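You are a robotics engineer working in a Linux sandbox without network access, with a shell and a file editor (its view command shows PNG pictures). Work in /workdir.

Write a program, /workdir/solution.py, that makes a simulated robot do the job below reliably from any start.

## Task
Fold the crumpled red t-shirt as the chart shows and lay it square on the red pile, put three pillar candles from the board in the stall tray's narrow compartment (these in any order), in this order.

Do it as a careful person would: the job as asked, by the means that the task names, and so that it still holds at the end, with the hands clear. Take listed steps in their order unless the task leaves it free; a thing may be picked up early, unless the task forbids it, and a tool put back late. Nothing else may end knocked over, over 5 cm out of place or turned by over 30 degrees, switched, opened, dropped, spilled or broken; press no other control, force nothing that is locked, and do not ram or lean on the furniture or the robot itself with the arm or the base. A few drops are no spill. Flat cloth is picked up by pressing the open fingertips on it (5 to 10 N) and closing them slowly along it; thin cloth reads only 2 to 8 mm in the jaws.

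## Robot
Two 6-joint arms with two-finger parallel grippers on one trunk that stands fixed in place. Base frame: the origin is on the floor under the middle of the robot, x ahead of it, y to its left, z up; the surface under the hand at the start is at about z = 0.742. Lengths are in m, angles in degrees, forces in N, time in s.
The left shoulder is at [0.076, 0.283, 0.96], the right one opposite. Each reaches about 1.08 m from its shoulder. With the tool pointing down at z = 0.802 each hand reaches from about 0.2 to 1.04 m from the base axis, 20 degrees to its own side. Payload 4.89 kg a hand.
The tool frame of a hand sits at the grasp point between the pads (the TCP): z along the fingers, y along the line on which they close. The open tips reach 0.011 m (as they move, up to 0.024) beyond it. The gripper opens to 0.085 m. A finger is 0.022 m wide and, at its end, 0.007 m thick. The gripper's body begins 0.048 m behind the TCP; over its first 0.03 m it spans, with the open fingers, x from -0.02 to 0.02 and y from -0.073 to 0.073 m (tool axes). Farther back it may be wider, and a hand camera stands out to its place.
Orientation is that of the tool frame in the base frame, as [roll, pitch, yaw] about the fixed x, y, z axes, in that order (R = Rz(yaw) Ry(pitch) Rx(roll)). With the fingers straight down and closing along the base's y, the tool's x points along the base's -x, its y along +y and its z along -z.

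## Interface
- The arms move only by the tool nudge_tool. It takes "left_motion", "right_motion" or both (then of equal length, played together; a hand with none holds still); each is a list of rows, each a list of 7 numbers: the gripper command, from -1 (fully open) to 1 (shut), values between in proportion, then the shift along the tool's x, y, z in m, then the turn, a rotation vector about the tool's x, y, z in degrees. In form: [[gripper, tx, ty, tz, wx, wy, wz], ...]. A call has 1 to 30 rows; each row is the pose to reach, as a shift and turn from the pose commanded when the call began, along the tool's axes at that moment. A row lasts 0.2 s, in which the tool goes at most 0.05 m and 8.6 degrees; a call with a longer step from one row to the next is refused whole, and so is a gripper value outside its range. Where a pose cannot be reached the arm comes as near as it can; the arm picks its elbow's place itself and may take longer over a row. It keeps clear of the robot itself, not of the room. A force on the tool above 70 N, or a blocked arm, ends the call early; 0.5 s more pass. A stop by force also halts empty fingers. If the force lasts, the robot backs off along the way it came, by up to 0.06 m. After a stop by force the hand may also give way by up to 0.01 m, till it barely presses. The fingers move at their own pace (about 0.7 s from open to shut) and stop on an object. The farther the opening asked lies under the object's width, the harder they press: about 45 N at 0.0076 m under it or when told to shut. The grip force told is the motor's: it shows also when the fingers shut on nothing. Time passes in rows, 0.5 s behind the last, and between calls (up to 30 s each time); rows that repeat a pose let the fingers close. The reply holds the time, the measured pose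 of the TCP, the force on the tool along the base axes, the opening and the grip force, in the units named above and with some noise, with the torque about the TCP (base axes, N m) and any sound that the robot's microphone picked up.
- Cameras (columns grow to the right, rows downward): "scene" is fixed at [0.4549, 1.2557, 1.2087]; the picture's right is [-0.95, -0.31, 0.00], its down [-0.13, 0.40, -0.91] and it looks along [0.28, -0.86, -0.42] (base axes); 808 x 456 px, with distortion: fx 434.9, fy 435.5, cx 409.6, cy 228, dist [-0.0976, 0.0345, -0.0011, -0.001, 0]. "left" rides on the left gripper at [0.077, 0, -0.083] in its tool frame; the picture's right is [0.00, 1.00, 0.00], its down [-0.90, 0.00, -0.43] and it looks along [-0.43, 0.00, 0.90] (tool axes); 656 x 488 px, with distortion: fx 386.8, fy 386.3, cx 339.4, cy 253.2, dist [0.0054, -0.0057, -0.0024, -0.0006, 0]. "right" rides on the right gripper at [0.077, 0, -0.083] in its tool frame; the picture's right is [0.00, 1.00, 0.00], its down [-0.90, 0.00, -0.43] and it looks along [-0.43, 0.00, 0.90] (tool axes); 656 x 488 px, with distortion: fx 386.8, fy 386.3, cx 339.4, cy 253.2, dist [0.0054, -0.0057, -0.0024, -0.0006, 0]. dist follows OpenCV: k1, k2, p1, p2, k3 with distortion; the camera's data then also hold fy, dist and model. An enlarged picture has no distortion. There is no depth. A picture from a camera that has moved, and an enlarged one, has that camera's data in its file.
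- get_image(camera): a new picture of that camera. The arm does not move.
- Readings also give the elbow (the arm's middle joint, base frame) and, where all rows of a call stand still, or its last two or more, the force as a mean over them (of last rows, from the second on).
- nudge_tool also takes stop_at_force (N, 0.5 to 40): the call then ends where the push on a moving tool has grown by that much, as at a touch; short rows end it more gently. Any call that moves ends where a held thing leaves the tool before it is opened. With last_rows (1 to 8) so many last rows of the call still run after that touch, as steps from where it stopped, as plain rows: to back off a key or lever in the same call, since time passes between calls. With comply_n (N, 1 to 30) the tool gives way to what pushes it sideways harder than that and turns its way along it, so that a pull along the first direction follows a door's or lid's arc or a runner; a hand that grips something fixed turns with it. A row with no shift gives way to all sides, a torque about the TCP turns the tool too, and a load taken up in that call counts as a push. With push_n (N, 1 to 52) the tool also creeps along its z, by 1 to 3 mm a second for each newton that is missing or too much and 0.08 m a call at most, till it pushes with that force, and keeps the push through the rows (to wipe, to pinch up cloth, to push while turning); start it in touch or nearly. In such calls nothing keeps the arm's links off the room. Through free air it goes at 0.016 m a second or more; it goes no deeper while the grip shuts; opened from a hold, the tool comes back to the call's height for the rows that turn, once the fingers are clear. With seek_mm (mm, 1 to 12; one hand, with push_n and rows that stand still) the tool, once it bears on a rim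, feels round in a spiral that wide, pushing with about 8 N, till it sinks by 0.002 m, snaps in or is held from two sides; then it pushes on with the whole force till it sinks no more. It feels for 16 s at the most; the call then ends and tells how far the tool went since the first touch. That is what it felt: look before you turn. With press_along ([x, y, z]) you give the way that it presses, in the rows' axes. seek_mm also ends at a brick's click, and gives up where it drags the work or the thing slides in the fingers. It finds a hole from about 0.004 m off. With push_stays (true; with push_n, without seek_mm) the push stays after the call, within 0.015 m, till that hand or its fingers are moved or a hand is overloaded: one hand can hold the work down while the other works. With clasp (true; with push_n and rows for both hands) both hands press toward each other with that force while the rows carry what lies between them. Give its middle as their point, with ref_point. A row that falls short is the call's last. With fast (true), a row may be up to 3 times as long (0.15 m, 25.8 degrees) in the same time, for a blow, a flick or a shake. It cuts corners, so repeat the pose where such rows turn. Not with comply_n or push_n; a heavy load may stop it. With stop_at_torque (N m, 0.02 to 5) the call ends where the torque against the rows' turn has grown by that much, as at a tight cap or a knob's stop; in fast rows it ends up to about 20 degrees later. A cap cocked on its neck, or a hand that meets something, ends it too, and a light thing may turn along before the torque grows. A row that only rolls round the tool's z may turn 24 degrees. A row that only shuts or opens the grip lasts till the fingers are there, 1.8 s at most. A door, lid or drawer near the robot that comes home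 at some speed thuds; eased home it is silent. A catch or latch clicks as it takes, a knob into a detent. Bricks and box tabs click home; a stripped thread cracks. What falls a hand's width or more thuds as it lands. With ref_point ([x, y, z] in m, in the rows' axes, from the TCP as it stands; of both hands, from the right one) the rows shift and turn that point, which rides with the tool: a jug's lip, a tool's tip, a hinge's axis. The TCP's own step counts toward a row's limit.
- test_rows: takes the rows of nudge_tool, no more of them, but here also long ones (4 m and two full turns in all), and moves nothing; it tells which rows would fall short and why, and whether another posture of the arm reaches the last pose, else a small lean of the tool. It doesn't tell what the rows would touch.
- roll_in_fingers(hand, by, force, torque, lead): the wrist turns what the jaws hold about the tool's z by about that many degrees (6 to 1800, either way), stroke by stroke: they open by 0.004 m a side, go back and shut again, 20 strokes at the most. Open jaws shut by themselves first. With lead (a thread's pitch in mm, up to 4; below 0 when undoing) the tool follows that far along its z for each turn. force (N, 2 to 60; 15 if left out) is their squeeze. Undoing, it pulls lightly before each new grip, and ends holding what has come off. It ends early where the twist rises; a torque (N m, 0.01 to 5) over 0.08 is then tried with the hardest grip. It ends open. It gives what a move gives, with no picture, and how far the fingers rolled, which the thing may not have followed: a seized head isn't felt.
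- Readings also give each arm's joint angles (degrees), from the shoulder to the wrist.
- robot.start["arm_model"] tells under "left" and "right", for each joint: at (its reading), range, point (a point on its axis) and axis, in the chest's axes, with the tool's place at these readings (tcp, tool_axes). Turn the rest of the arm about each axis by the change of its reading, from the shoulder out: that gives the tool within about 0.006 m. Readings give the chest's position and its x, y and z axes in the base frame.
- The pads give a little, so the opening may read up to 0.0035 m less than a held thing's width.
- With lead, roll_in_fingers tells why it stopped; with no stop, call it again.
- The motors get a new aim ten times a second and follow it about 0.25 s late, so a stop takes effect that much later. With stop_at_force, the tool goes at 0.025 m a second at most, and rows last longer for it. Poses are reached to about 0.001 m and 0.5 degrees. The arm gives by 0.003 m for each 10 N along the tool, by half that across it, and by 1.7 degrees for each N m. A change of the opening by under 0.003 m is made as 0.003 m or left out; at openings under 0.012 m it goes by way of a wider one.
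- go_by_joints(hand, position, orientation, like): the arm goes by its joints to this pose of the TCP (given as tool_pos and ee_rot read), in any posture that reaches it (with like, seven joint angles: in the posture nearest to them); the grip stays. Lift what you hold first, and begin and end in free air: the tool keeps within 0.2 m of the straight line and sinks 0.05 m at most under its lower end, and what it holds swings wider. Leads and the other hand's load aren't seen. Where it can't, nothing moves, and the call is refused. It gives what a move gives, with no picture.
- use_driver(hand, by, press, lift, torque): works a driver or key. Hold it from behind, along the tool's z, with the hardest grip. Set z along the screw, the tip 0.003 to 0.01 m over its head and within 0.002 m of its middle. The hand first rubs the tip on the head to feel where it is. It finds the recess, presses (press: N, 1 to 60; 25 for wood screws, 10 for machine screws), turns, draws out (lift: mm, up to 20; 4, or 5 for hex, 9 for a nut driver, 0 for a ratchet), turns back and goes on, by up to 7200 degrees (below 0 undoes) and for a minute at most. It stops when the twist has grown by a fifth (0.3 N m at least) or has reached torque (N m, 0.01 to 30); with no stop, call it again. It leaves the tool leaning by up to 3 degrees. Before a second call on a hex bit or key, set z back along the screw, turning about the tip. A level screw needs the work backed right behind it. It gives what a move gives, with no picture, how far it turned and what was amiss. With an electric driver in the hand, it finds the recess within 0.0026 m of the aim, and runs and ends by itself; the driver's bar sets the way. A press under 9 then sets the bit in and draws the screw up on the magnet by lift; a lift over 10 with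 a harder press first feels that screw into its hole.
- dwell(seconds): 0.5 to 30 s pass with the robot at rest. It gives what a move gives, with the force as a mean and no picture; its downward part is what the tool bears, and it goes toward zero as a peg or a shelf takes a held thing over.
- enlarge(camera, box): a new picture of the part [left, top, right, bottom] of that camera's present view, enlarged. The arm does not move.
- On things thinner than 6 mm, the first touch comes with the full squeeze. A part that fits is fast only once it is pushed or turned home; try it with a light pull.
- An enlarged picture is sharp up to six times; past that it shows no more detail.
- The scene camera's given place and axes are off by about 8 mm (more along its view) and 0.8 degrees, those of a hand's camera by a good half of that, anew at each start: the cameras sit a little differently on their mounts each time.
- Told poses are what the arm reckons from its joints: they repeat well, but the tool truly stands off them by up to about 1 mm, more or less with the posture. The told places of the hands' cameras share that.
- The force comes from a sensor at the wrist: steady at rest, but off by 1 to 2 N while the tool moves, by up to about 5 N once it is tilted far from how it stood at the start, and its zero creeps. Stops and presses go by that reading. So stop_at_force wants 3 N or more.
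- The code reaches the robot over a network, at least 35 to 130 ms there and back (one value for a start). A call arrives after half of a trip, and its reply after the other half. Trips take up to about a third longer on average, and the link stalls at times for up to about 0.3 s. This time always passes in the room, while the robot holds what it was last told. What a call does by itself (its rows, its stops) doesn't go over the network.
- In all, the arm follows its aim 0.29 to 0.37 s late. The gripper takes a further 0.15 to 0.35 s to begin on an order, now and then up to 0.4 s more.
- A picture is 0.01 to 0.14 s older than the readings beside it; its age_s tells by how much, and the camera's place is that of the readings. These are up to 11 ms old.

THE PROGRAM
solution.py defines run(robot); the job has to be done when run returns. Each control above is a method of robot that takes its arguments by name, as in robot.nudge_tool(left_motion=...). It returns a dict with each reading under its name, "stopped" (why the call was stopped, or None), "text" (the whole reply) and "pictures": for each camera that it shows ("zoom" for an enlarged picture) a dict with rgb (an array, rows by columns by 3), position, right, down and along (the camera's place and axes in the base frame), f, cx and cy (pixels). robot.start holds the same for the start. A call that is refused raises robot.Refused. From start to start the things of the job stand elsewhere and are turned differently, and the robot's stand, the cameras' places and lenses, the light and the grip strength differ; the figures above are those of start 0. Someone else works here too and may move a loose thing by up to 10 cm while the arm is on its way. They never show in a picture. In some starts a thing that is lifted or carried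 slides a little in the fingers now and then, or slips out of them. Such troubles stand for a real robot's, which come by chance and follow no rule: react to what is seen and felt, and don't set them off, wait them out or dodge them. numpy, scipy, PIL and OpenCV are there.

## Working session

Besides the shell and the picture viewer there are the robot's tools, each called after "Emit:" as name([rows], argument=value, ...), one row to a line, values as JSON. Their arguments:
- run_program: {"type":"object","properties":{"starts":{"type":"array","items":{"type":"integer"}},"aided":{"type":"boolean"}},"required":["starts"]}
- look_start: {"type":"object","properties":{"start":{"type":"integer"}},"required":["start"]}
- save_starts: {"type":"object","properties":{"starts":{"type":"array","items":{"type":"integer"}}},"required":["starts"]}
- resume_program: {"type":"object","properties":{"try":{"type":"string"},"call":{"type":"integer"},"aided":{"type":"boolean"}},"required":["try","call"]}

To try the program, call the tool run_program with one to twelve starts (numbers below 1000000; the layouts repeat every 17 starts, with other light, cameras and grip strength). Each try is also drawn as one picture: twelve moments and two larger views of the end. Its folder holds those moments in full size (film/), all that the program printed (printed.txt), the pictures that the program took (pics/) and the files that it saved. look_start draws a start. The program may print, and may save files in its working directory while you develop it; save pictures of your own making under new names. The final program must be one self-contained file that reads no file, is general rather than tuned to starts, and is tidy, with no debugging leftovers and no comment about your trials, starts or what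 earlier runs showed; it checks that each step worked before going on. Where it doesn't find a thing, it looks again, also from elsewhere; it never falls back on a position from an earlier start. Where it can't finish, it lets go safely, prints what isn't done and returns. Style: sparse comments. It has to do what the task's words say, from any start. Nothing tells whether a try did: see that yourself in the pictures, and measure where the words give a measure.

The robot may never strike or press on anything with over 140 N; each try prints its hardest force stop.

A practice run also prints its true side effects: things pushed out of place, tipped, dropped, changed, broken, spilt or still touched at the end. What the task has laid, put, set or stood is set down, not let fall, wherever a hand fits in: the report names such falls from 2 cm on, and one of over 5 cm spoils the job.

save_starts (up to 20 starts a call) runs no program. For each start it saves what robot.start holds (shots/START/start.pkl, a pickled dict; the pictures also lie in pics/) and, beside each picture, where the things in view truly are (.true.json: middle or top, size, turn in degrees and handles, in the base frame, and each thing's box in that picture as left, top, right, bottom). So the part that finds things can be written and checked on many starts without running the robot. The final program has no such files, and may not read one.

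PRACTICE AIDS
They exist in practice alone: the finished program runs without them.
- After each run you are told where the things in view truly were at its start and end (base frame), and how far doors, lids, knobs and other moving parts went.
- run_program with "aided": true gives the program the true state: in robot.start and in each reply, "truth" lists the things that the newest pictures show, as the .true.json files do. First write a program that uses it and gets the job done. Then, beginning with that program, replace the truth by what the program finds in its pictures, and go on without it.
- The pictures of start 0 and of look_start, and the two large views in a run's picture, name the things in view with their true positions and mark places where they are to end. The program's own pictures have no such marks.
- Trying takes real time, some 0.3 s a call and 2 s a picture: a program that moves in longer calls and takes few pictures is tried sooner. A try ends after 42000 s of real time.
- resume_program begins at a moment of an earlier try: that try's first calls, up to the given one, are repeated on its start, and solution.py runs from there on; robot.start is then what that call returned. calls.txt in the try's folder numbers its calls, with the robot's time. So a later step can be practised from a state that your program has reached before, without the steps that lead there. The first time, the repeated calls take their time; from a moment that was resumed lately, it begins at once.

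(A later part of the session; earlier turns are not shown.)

View /tmp/b.png

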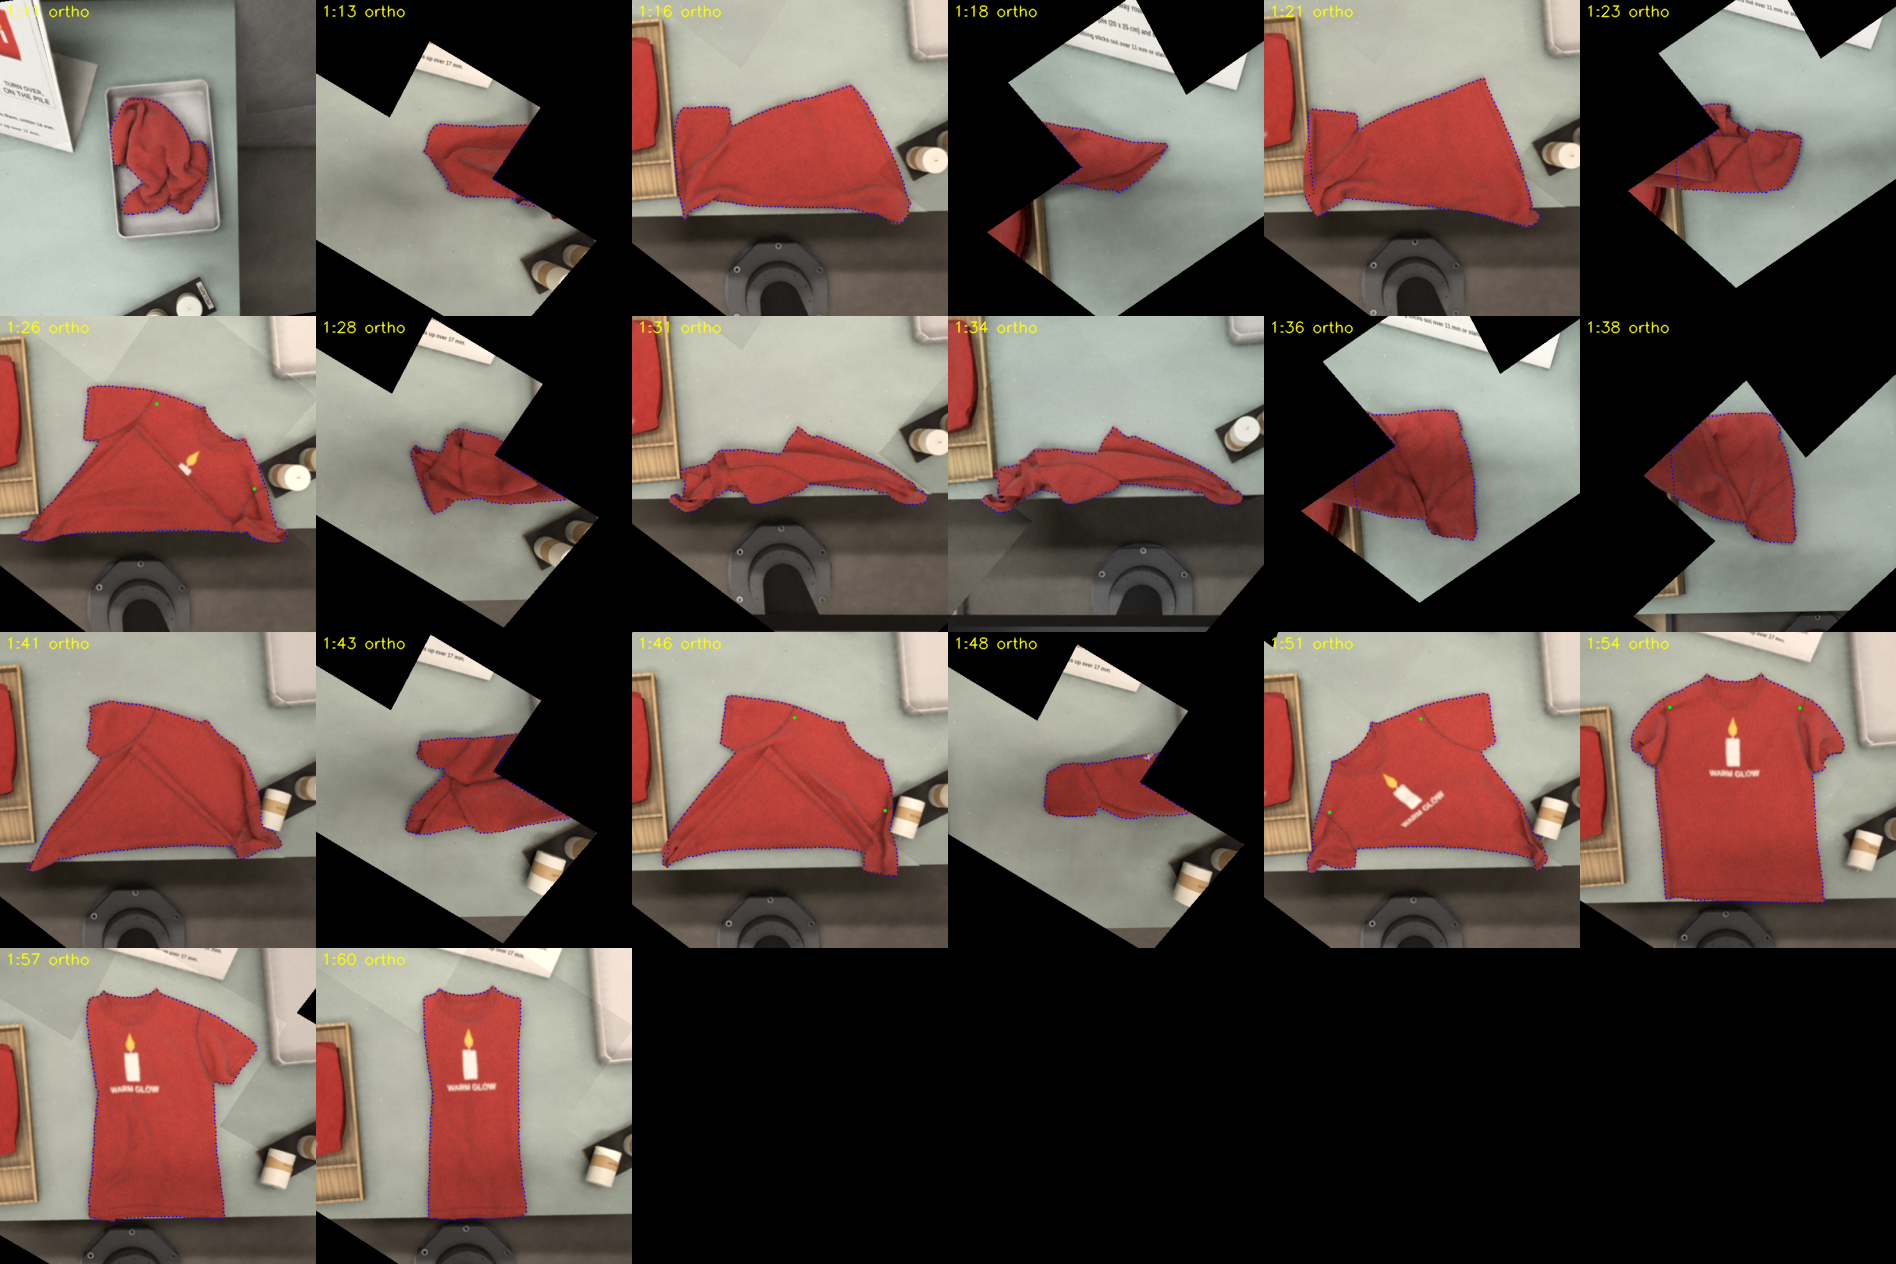

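```bash
cd /workdir; grep -v "^pic" runs/044_start5/log.txt | cut -c1-330 | tail -32 | head -14; echo; grep -E "draw\]|draw/follow|draw/release|route" runs/044_start1/log.txt | cut -c1-170 | head -60
```

```text
  [main/survey/touch_table] t=22.5 real=18 l: p=[0.6848, 0.1048, 0.7611] F=[-0.5, -0.1, 1.0] w=0.0147 stopped in row 10 (left hand): the force on the tool changed by as much as was asked; the commanded pose now lies on the row's line, as far along as t
  [main/survey/touch_table] t=24.1 real=19 l: p=[0.6849, 0.1048, 0.761] F=[-0.95, -0.2, 2.66] w=0.0147
  [survey/touch_table/follow] t=26.2 real=20 l: p=[0.6848, 0.1043, 1.0148] F=[-0.4, -0.2, -0.4] w=0.0147
z 0.7370001827700714 Stall(tray=Place(xy=array([1.08 , 0.407]), heading=np.float64(-49.97472113519569)), pile=Box(place=Place(xy=array([1.096, 0.383]), heading=np.float64(-51.38457363528468)), ahead=np.float64(0.10965628960514842), left=np.float64(0.10107907246809981))) [array([ 0.43 , -0.076]), array([ 0.428, -0.085]), array([ 
  [see_cloth/overlook/travel] t=41.9 real=40 l: p=[0.3706, 0.4789, 1.1742] F=[0.1, -0.5, 0.2] w=0.0853 r: p=[0.6213, -0.3779, 1.2376] F=[0.3, 0.0, -0.7] w=0.0853
  [see_cloth/overlook/travel] t=43.3 real=42 l: p=[0.3689, 0.4799, 1.1748] F=[-0.1, -0.5, 0.4] w=0.0853 r: p=[0.6684, -0.3692, 1.2437] F=[0.3, -0.2, -0.5] w=0.0853 the right wrist leant on something, up to 109 N hardest press of base, trunk or arm so far: 45 N stops so far: 1 stopped in row 4 (right hand): the arm was blocked; t
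CRASH Traceback (most recent call last):
  File "solution.py", line 1290, in run
    try: main(Spy(robot))
         ~~~~^^^^^^^^^^^^
  File "solution.py", line 1295, in main
    shirt,pp=f.fold_sides(); keep(f,'strip',shirt=shirt,pp=pp)
             ~~~~~~~~~~~~^^
  File "solution.py", line 1201, in fold_sides

  route r: yaw -79 leans [0, 0]
  route r: yaw 1 leans [14, 36, 57, 42, 14]
  route l: yaw -79 leans [0, 0]
  route l: yaw -15 leans [10, 20, 20, 0, 0, 0] r: yaw -0 leans [20, 20, 20, 0, 0, 0]
  [spread/unfurl/draw] t=88.7 real=405 l: p=[0.7285, 0.292, 1.1942] F=[0.7, -2.7, -0.4] w=0.0043 r: p=[0.7237, -0.2275, 1.195] F=[-1.3, 2.7, -2.0] w=0.0043 stopped in row
  route l: yaw -0 leans [20, 20, 0, 0, 0] r: yaw -0 leans [20, 20, 0, 0, 0]
  [unfurl/draw/follow] t=93.3 real=444 l: p=[0.4189, 0.2325, 0.7924] F=[0.7, 0.0, -0.6] w=0.0041 r: p=[0.4143, -0.1685, 0.7943] F=[0.1, -1.4, -0.5] w=0.0041
  [unfurl/draw/release] t=95.9 real=460 l: p=[0.4136, 0.233, 0.9351] F=[0.0, -0.6, -0.5] w=0.05 r: p=[0.4127, -0.169, 0.9351] F=[-0.3, -0.6, -0.5] w=0.0505
  route l: yaw -168 leans [0, 0]
  route l: yaw -180 leans [20, 22, 54, 41, 40]
  route r: yaw -247 leans [0, 0]
  route l: yaw -162 leans [28, 22, 22, 10, 10, 10] r: yaw -195 leans [10, 20, 20, 0, 0, 0]
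  [spread/unfurl/draw] t=146.6 real=761 l: p=[0.7278, 0.2848, 1.1943] F=[0.6, -2.9, -0.1] w=0.0041 r: p=[0.7256, -0.2276, 1.1939] F=[-1.3, 2.0, -1.7] w=0.0027 stopped in 
  route l: yaw -163 leans [22, 22, 10, 10, 10] r: yaw -195 leans [20, 20, 0, 0, 0]
  [unfurl/draw/follow] t=150.9 real=795 l: p=[0.4147, 0.2285, 0.795] F=[0.1, 0.1, -0.4] w=0.0041 r: p=[0.415, -0.1721, 0.7933] F=[0.0, -0.5, -0.1] w=0.0027
  [unfurl/draw/release] t=153.2 real=811 l: p=[0.4156, 0.2302, 0.9352] F=[-0.6, -0.4, -0.5] w=0.0505 r: p=[0.4116, -0.1707, 0.936] F=[-0.3, -0.9, -0.8] w=0.0497
  route l: yaw -23 leans [0, 0]
  route l: yaw -1 leans [14, 42, 50, 42, 14]
  route r: yaw -240 leans [0, 0]
  route l: yaw -0 leans [20, 20, 20, 0, 0, 0] r: yaw -195 leans [10, 20, 20, 0, 0, 0]
  [spread/unfurl/draw] t=208.1 real=1130 l: p=[0.7259, 0.3198, 1.1939] F=[0.7, -3.3, -0.4] w=0.0032 r: p=[0.7242, -0.2557, 1.1947] F=[-0.8, 2.7, -2.9] w=0.0035
  route l: yaw -0 leans [20, 20, 0, 0, 0] r: yaw -195 leans [20, 20, 0, 0, 0]
  [unfurl/draw/follow] t=212.3 real=1158 l: p=[0.4155, 0.2573, 0.7956] F=[0.2, -0.6, -0.6] w=0.0032 r: p=[0.4132, -0.1938, 0.7946] F=[0.3, -0.6, 0.1] w=0.0032
  [unfurl/draw/release] t=215.6 real=1173 l: p=[0.4148, 0.2564, 0.9346] F=[-0.8, -0.1, -0.4] w=0.0505 r: p=[0.4125, -0.1928, 0.9358] F=[0.4, -0.3, -0.3] w=0.0505
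  route r: yaw -175 leans [0, 0]
  route r: yaw -179 leans [14, 42, 58, 45, 32]
  route l: yaw -124 leans [0, 0]
  route l: yaw -165 leans [10, 22, 22, 10, 10, 10] r: yaw -197 leans [22, 20, 20, 0, 0, 0]
  [spread/unfurl/draw] t=272.1 real=1498 l: p=[0.7273, 0.3126, 1.1941] F=[0.7, -4.0, -0.5] w=0.0035 r: p=[0.7229, -0.2544, 1.1948] F=[-1.3, 3.2, -2.0] w=0.0041 stopped in
  route l: yaw -163 leans [22, 22, 10, 10, 10] r: yaw -195 leans [20, 20, 0, 0, 0]
  [unfurl/draw/follow] t=276.4 real=1535 l: p=[0.4141, 0.2538, 0.7965] F=[0.1, -0.6, -0.1] w=0.0032 r: p=[0.4122, -0.1934, 0.7958] F=[0.0, -0.9, -0.4] w=0.0035
  [unfurl/draw/release] t=278.7 real=1552 l: p=[0.4155, 0.252, 0.935] F=[0.1, -0.4, -0.9] w=0.0497 r: p=[0.4122, -0.1919, 0.9361] F=[-0.4, -0.4, -0.5] w=0.05
  route l: yaw -169 leans [0, 0]
  route l: yaw -180 leans [0, 22, 50, 42, 40]
  route r: yaw 52 leans [0, 0]
  route l: yaw -162 leans [28, 22, 22, 10, 10, 10] r: yaw 15 leans [10, 20, 20, 0, 0, 0]
  [spread/unfurl/draw] t=345.5 real=1918 l: p=[0.7271, 0.3152, 1.1938] F=[1.1, -3.7, 0.3] w=0.0043 r: p=[0.7246, -0.2605, 1.1948] F=[-1.3, 3.0, -2.0] w=0.0043
  route l: yaw -163 leans [22, 22, 10, 10, 10] r: yaw -0 leans [20, 20, 0, 0, 0]
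  [unfurl/draw/follow] t=350.3 real=1955 l: p=[0.4144, 0.2548, 0.7956] F=[0.0, 0.0, 0.2] w=0.0041 r: p=[0.4131, -0.19, 0.7951] F=[0.4, -0.4, 0.0] w=0.0041
  [unfurl/draw/release] t=352.8 real=1964 l: p=[0.4153, 0.254, 0.9355] F=[0.3, -0.1, -0.2] w=0.05 r: p=[0.4118, -0.1925, 0.9364] F=[-0.1, -0.2, -0.8] w=0.05
  route r: yaw 1 leans [0, 0]
  route r: yaw 0 leans [0, 0, 57, 42, 14]
  route l: yaw -56 leans [0, 0]
  route l: yaw -15 leans [10, 20, 20, 0, 0, 0] r: yaw -0 leans [20, 20, 20, 0, 0, 0]
  [spread/unfurl/draw] t=407.4 real=2318 l: p=[0.7258, 0.3224, 1.1943] F=[0.5, -3.2, -0.9] w=0.0035 r: p=[0.7231, -0.258, 1.1943] F=[-1.1, 2.5, -1.5] w=0.0032
  route l: yaw -0 leans [20, 20, 0, 0, 0] r: yaw -0 leans [20, 20, 0, 0, 0]
  [unfurl/draw/follow] t=411.8 real=2357 l: p=[0.4152, 0.2576, 0.7954] F=[-0.2, 0.0, -0.6] w=0.0032 r: p=[0.412, -0.1928, 0.7951] F=[0.8, -1.2, 0.4] w=0.0032
  [unfurl/draw/release] t=414.4 real=2368 l: p=[0.4141, 0.2576, 0.9354] F=[0.4, 0.1, -1.4] w=0.05 r: p=[0.413, -0.1928, 0.9361] F=[0.6, -0.7, -1.2] w=0.0497
  route r: yaw -172 leans [0, 0]
  route r: yaw -179 leans [14, 36, 57, 42, 32]
  route l: yaw -69 leans [0, 0]
  route l: yaw -15 leans [10, 20, 20, 0, 0, 0] r: yaw -197 leans [22, 20, 20, 0, 0, 0]
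  [spread/unfurl/draw] t=468.2 real=2673 l: p=[0.7272, 0.3115, 1.1939] F=[-0.1, -2.7, 0.1] w=0.0035 r: p=[0.7239, -0.244, 1.1944] F=[-0.3, 3.2, -2.0] w=0.0027 stopped in 
  route l: yaw -0 leans [20, 20, 0, 0, 0] r: yaw -195 leans [20, 20, 0, 0, 0]
  [unfurl/draw/follow] t=472.9 real=2717 l: p=[0.416, 0.2474, 0.794] F=[-0.1, 0.8, -0.4] w=0.0035 r: p=[0.4125, -0.1806, 0.7952] F=[0.1, -0.7, -0.3] w=0.0027
  [unfurl/draw/release] t=475.6 real=2731 l: p=[0.4137, 0.2483, 0.9365] F=[-0.4, 0.0, -0.6] w=0.0505 r: p=[0.4124, -0.184, 0.9365] F=[-0.2, -1.1, -0.5] w=0.0505
  route l: yaw -224 leans [0, 0, 0, 0, 0, 30, 30, 30, 20] r: yaw -224 leans [0, 0, 0, 0, 0, 30, 30, 30, 20]
  route l: yaw 1 leans [0, 0, 10, 0, 0, 0, 0, 0, 0, 0] r: yaw 1 leans [0, 0, 0, 0, 0, 0, 0, 0, 0, 0]
  route l: yaw 1 leans [0, 0, 0, 0, 0, 0, 0, 0, 0, 10] r: yaw 1 leans [0, 0, 0, 0, 0, 0, 0, 0, 0, 0]
```

View /workdir/runs/044_start5/film.png

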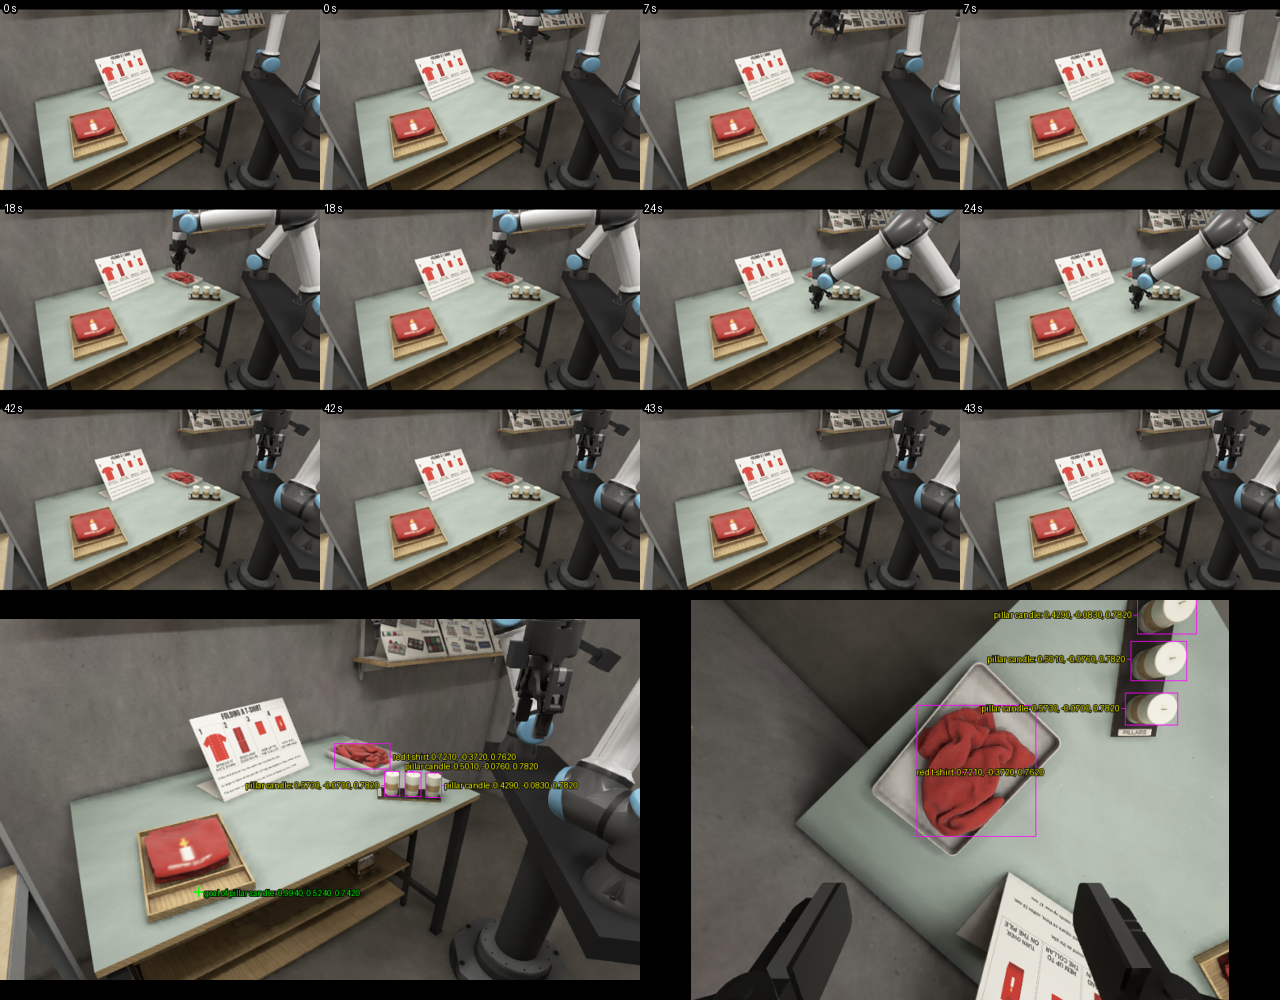

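```bash
cd /workdir && wc -l src/*.py dev/*.py && cat src/10_geometry.py src/20_views.py src/30_arms.py
```

```text
  168 src/10_geometry.py
  119 src/20_views.py
   66 src/30_arms.py
  163 src/40_scene.py
  127 src/45_shirt.py
  186 src/50_layout.py
  113 src/60_routes.py
   83 src/70_worker.py
  185 src/80_folding.py
  161 dev/base.py
    8 dev/benches.py
   81 dev/debug.py
    6 dev/ed.py
   31 dev/fake.py
   14 dev/fitarm.py
   37 dev/fitarm2.py
   28 dev/fitarm3.py
   32 dev/geo.py
   24 dev/layouts.py
   19 dev/load.py
   23 dev/plans.py
   26 dev/sheet.py
    9 dev/truth.py
 1709 total
"""Fold the red t-shirt, lay it on the pile, then stand three candles in the stall tray.

The chart's folds are made with the shirt face up: sides, sleeves and hem are tucked
under, so the packet has collar and print on top without being turned over.
"""
import itertools
from collections import namedtuple

import cv2
import numpy as np
from scipy import ndimage, optimize
from scipy.spatial.transform import Rotation

LEFT, RIGHT = HANDS = ('left', 'right')
OTHER = {LEFT: RIGHT, RIGHT: LEFT}
SIDE = {LEFT: 1.0, RIGHT: -1.0}
ARM_BASE = {hand: np.array([0.06, 0.42 * SIDE[hand], 0.96]) for hand in HANDS}
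UP = np.array([0.0, 0.0, 1.0])
TIP = 0.024  # shut fingertips beyond the TCP
FULL_OPEN = 0.085

Pose = namedtuple('Pose', 'tip R')


class Setback(Exception):
    """A step did not work."""


# ---------------------------------------------------------------- geometry

def length(v):
    return np.linalg.norm(v, axis=-1)


def unit(v):
    v = np.asarray(v, float)
    return v / (length(v)[..., None] + 1e-12)


def dot(a, b):
    return (a * b).sum(-1)


def nearest(xy, spots):
    return length(np.asarray(xy)[..., None, :2] - np.reshape(spots, (-1, 2))).min(-1, initial=9.0)


def toward(degrees):
    return np.stack([np.cos(np.radians(degrees)), np.sin(np.radians(degrees))], -1)


def bearing(v):
    return np.degrees(np.arctan2(v[..., 1], v[..., 0]))


def wrap(degrees, period=360):
    return (degrees + period / 2) % period - period / 2


def at_height(xy, z):
    xy = np.asarray(xy, float)[..., :2]
    return np.concatenate([xy, np.zeros_like(xy[..., :1]) + np.asarray(z)[..., None]], -1)


def turned(rotvec):
    rotvec = np.asarray(rotvec, float)
    matrices = Rotation.from_rotvec(rotvec.reshape(-1, 3), degrees=True).as_matrix()
    return matrices.reshape(rotvec.shape + (3,))


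def turn_between(R0, R1):
    return Rotation.from_matrix(R0.T @ R1).as_rotvec(degrees=True)


def tool(yaw, ahead=0.0, aside=0.0):
    """Fingers down, closing across `yaw`, their tips leaning ahead along it and to its left."""
    yaw, ahead, aside = np.broadcast_arrays(yaw, ahead, aside)
    lean = turned(np.stack([aside, -ahead, 0 * yaw], -1))
    return turned(yaw[..., None] * UP) @ lean @ np.diag([-1.0, 1.0, -1.0])


class Place(namedtuple('Place', 'xy heading')):
    """A frame on the table; its own coordinates are (ahead, left)."""

    def point(self, ahead, left=0.0):
        return (self.xy + np.asarray(ahead)[..., None] * toward(self.heading)
                + np.asarray(left)[..., None] * toward(self.heading + 90))

    def local(self, xy):
        offset = np.asarray(xy)[..., :2] - self.xy
        return dot(offset, toward(self.heading)), dot(offset, toward(self.heading + 90))

    def shifted(self, ahead, left=0.0, turn=0.0):
        return Place(self.point(ahead, left), self.heading + turn)


# ---------------------------------------------------------------- arm model

BALL_RADII = np.array([0.02, 0.045, 0.025, 0.025, 0.028, 0.04, 0.042, 0.048,
                       0.045, 0.08, 0.066, 0.054, 0.054, 0.054, 0.054, 0.08])
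PARK = {hand: Pose(np.array([0.37, 0.48 * SIDE[hand], 1.15]), tool(0)) for hand in HANDS}


def outward(hand, xy):
    return bearing(np.asarray(xy)[..., :2] - ARM_BASE[hand][:2])


def distance_from(hand, xy):
    return length(np.asarray(xy)[..., :2] - ARM_BASE[hand][:2])


def nearer_hand(xy):
    return min(HANDS, key=lambda hand: abs(distance_from(hand, xy) - 0.6))


def posture(hand, pose):
    """Azimuth, reach and height of the wrist, then its pitch, bend and roll."""
    x, y, z = np.moveaxis(pose.R, -1, 0)
    wrist = pose.tip - 0.266 * z - ARM_BASE[hand]
    offset = np.arcsin(0.134 / np.maximum(length(wrist[..., :2]), 0.134))
    azimuth = bearing(wrist) + SIDE[hand] * np.degrees(offset)
    out, across = at_height(toward(azimuth), 0), at_height(toward(azimuth + 90), 0)
    link = unit(np.cross(z, across))
    wrist = wrist - 0.1 * link
    angles = np.degrees([np.arctan2(link[..., 2], dot(link, out)),
                         np.arcsin(np.clip(dot(z, across), -1, 1)),
                         np.arctan2(dot(link, y), -dot(link, x))])
    return np.stack([azimuth, dot(wrist, out), wrist[..., 2], *angles], -1)


def pose_of(hand, q):
    out, across = at_height(toward(q[0]), 0), at_height(toward(q[0] + 90), 0)
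    (cp, sp), (cb, sb), (cr, sr) = toward(q[3:])
    link = cp * out + sp * UP
    z = cb * np.cross(across, link) + sb * across
    x = -cr * link - sr * np.cross(z, link)
    wrist = ARM_BASE[hand] + q[1] * out + q[2] * UP - 0.134 * SIDE[hand] * across
    return Pose(wrist + 0.1 * link + 0.266 * z, np.stack([x, np.cross(z, x), z], 1))


def arm_shape(hand, pose):
    """Balls that cover hand and forearm, and how far the arm is from its own limits."""
    azimuth, reach, height, pitch, bend, roll = np.moveaxis(posture(hand, pose), -1, 0)
    x, y, z = np.moveaxis(pose.R, -1, 0)
    base, tip = ARM_BASE[hand], pose.tip + 0 * z
    inward = at_height(toward(azimuth - 90 * SIDE[hand]), 0)
    span = np.hypot(reach, height)
    bent = np.clip(span, 0.05, 0.8169)
    rise = np.arctan2(height, reach) + np.arccos((0.027 + bent ** 2) / (0.85 * bent) - 1e-4)
    elbow = base + 0.425 * at_height(np.cos(rise)[..., None] * toward(azimuth), np.sin(rise))
    wrist = base + at_height(reach[..., None] * toward(azimuth), height)
    body = tip - 0.079 * z
    balls = np.stack([tip - 0.022 * z, body, body + 0.04 * y, body - 0.04 * y,
                      tip - 0.114 * z + 0.082 * x, tip - 0.144 * z, tip - 0.204 * z, tip - 0.28 * z,
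                      wrist + 0.134 * inward, wrist + 0.07 * inward, wrist - 0.02 * inward,
                      *[wrist + f * (elbow - wrist) for f in (0.2, 0.4, 0.6, 0.8)],
                      elbow + 0.12 * inward], -2)
    off_stand = length(np.maximum(balls[..., :11, ::2] - (0.2, 0.8), 0)).min(-1) - 0.06
    margin = np.minimum.reduce([0.809 - span, span - 0.21, reach - 0.08, off_stand,
                                length(tip - 0.266 * z - base) - 0.3,
                                (165 - abs(roll)) / 500, (65 - abs(bend)) / 500,
                                (85 - abs(pitch - 40)) / 500])
    return balls, margin


def arms_gap(balls, others):
    apart = length(balls[..., :, None, :] - others[..., None, :, :])
    return (apart - BALL_RADII[:, None] - BALL_RADII).min((-1, -2))


# ---------------------------------------------------------------- pictures

class Grid:
    """Square cells about a place; rows run ahead and columns to the left."""

    def __init__(self, place, ahead, left, cell):
        self.place, self.cell = place.shifted(-ahead, -left), cell
        self.shape = round(2 * ahead / cell) + 1, round(2 * left / cell) + 1
        self.xy = self.place.point(*np.indices(self.shape) * cell)

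    def index(self, xy):
        return np.stack(self.place.local(xy)) / self.cell

    def sample(self, image, xy):
        index = self.index(xy)
        values = ndimage.map_coordinates(image, index.reshape(2, -1), float, 1, 'nearest')
        return values.reshape(index.shape[1:])

    def depth(self, mask):
        """Distance to the mask's outline, positive inside."""
        inside, outside = (ndimage.distance_transform_edt(m) for m in (mask, ~mask))
        return self.cell * np.where(mask, inside - 0.5, 0.5 - outside)

    def outline(self, mask):
        """Anticlockwise, seen from above."""
        contours = cv2.findContours(mask.astype(np.uint8), cv2.RETR_EXTERNAL, cv2.CHAIN_APPROX_NONE)[0]
        columns, rows = max(contours, key=len)[:, 0].T
        return self.xy[rows, columns]


Colours = namedtuple('Colours', 'shown light warm table wood red')


class View:
    """A hand camera's picture; `mount` corrects its place and `tint` makes the table grey."""

    def __init__(self, picture, mount=np.zeros(6), tint=np.ones(3)):
        self.rgb, self.tint = picture['rgb'], tint
        self.K = np.array([[picture['f'], 0, picture['cx']],
                           [0, picture.get('fy', picture['f']), picture['cy']], [0, 0, 1]])
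        self.dist = np.array(picture.get('dist', np.zeros(5)), float)
        axes = np.stack([picture['right'], picture['down'], picture['along']], 1)
        self.eye = picture['position'] + axes @ mount[:3]
        self.axes = axes @ turned(mount[3:])

    def project(self, points):
        x, y, z = np.moveaxis((points - self.eye) @ self.axes, -1, 0)
        x, y = x / np.maximum(z, 1e-3), y / np.maximum(z, 1e-3)
        r2 = x * x + y * y
        k1, k2, p1, p2, k3 = self.dist
        gain = 1 + r2 * (k1 + r2 * (k2 + r2 * k3))
        bent = np.stack([x * gain + 2 * p1 * x * y + p2 * (r2 + 2 * x * x),
                         y * gain + 2 * p2 * x * y + p1 * (r2 + 2 * y * y)], -1)
        return np.where(r2[..., None] < 2, bent * self.K.diagonal()[:2] + self.K[:2, 2], -1e3)

    def bearings(self, pixels):
        flat = cv2.undistortPoints(np.array(pixels, float).reshape(-1, 1, 2), self.K, self.dist)
        return unit(at_height(flat[:, 0], 1))

    def shows(self, points):
        """Inside the picture and clear of the open fingers."""
        u, v = np.moveaxis(self.project(points), -1, 0)
        rows, columns = self.rgb.shape[:2]
        fingers = (v > 0.61 * rows) & (abs(u - self.K[0, 2]) > 0.17 * columns)
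        return (u > 1) & (u < columns - 2) & (v > 1) & (v < 0.9 * rows) & ~fingers

    def colours(self, points):
        pixels = self.project(points).astype(np.float32)
        smooth = cv2.GaussianBlur(self.rgb.astype(np.float32), (0, 0), 0.6)
        r, g, b = np.moveaxis((cv2.remap(smooth, pixels, None, cv2.INTER_LINEAR) + 4) / self.tint, -1, 0)
        warm, blue, shown = np.log(r / g), np.log(b / g), self.shows(points)
        return Colours(shown, g, warm,
                       shown & (abs(warm) < 0.035) & (abs(blue) < 0.04) & (g > 65) & (g < 240),
                       shown & (warm > 0.08) & (blue < -0.1) & (warm < -2.2 * blue) & (g > 30),
                       shown & (warm > 0.4) & (warm > -2.2 * blue) & (r > 30))


def table_tint(pictures):
    """The commonest tint among the bright pixels."""
    pixels = np.concatenate([cv2.blur(p['rgb'], (5, 5))[::4, ::4].reshape(-1, 3) for p in pictures]) + 4.0
    bright = pixels[pixels[:, 1] > max(125, np.median(pixels[:, 1]))]
    tints = bright / bright[:, 1:2]
    tint = np.median(tints, 0)
    return np.median(tints[length(tints - tint) < 0.03], 0)


def fit_mounts(shots):
    """Correct both cameras' mounts so that rays to matched features meet."""
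    sift, seen = cv2.SIFT_create(contrastThreshold=0.015), []
    for hand, picture in shots:
        view = View(picture)
        keys, codes = sift.detectAndCompute(cv2.cvtColor(view.rgb, cv2.COLOR_RGB2GRAY), None)
        if len(keys) > 20:
            rays = view.bearings(np.array([key.pt for key in keys]) - 0.25)
            keep = view.shows(view.eye + rays @ view.axes.T)
            seen.append((HANDS.index(hand), view, rays[keep], codes[keep]))
    pairs = []
    for a, b in itertools.combinations(seen, 2):
        matches = [(m[0].queryIdx, m[0].trainIdx) for m in cv2.BFMatcher().knnMatch(a[3], b[3], k=2)
                   if len(m) == 2 and m[0].distance < 0.75 * m[1].distance]
        if len(matches) >= 6:
            pairs.append([(s[0], s[1], s[2][list(picks)]) for s, picks in zip((a, b), zip(*matches))])
    spread = np.array([0.004] * 3 + [0.4] * 3)

    def misses(x, scale):
        mounts, errors = x.reshape(2, 6) * spread, [x]
        for pair in pairs:
            a, b = (rays @ (view.axes @ turned(mounts[i, 3:])).T for i, view, rays in pair)
            base = unit(np.subtract(*(view.eye + view.axes @ mounts[i, :3] for i, view, _ in pair)))
            miss = np.cross(a, b) @ base / np.hypot(length(np.cross(a, base)), length(np.cross(b, base)))
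            errors.append(np.tanh(miss / scale))
        return np.concatenate(errors)

    x = np.zeros(12)
    for scale in (0.015, 0.005, 0.0015):
        x = optimize.least_squares(misses, x, args=(scale,), max_nfev=20).x
    return dict(zip(HANDS, x.reshape(2, 6) * spread))


# ---------------------------------------------------------------- moving

Step = namedtuple('Step', 'path opening speed rows', defaults=((), None, 0.2, 1))


def blend(a, b, share):
    return Pose(a.tip + share * (b.tip - a.tip), a.R @ turned(share * turn_between(a.R, b.R)))


def moved(poses, shift):
    return {hand: Pose(pose.tip + shift, pose.R) for hand, pose in poses.items()}


class Arms:
    def __init__(self, robot):
        self.robot, self.reading = robot, robot.start
        self.opening = {hand: self.width(hand) for hand in HANDS}

    def pose(self, hand):
        R = Rotation.from_euler('xyz', self.reading[hand + '_ee_rot'], degrees=True).as_matrix()
        return Pose(self.reading[hand + '_tool_pos'] + TIP * R[:, 2], R)

    def poses(self, hands=HANDS):
        return {hand: self.pose(hand) for hand in hands}

    def width(self, hand):
        return self.reading[hand + '_gripper_width']

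    def motion(self, rows):
        motion = {}
        for hand, now in self.poses(rows[0][0]).items():
            motion[hand + '_motion'] = [
                [float(np.clip(1 - 2 * opening[hand] / FULL_OPEN, -1, 1))]
                + (now.R.T @ (poses[hand].tip - TIP * poses[hand].R[:, 2] - now.tip) + TIP * UP).tolist()
                + turn_between(now.R, poses[hand].R).tolist() for poses, opening in rows]
        return motion

    def move(self, hands, *steps, **options):
        """Play the steps; tell whether a touch that was asked for ended them."""
        rows, poses, opening = [], self.poses(hands), self.opening
        for step in steps:
            if step.opening is not None:
                opening = {**opening, **dict.fromkeys(hands, step.opening)}
            path = [poses] + [{**poses, **stop} for stop in step.path or [{}]]
            times = np.cumsum([0] + [
                1e-6 + max(max(length(b[h].tip - a[h].tip) / step.speed,
                               length(turn_between(a[h].R, b[h].R)) / (190 * step.speed)) for h in hands)
                for a, b in zip(path, path[1:])])
            count = max(step.rows, int(np.ceil(times[-1] / 0.2)))
            for at in np.interp(np.linspace(0, times[-1], count + 1)[1:], times, range(len(path))):
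                i = min(int(at), len(path) - 2)
                rows.append(({h: blend(path[i][h], path[i + 1][h], at - i) for h in hands}, opening))
            poses = path[-1]
        for i in range(0, len(rows), 30):
            self.reading = self.robot.nudge_tool(**self.motion(rows[i:i + 30]), **options)
            self.opening = rows[i:i + 30][-1][1]
            stopped = self.reading['stopped']
            if stopped and 'stop_at_force' in options:
                return True
            if stopped:
                raise Setback(stopped)
        if 'push_n' not in options and any(length(self.pose(h).tip - poses[h].tip) > 0.012 for h in hands):
            raise Setback('a pose was out of reach')
        return False
```

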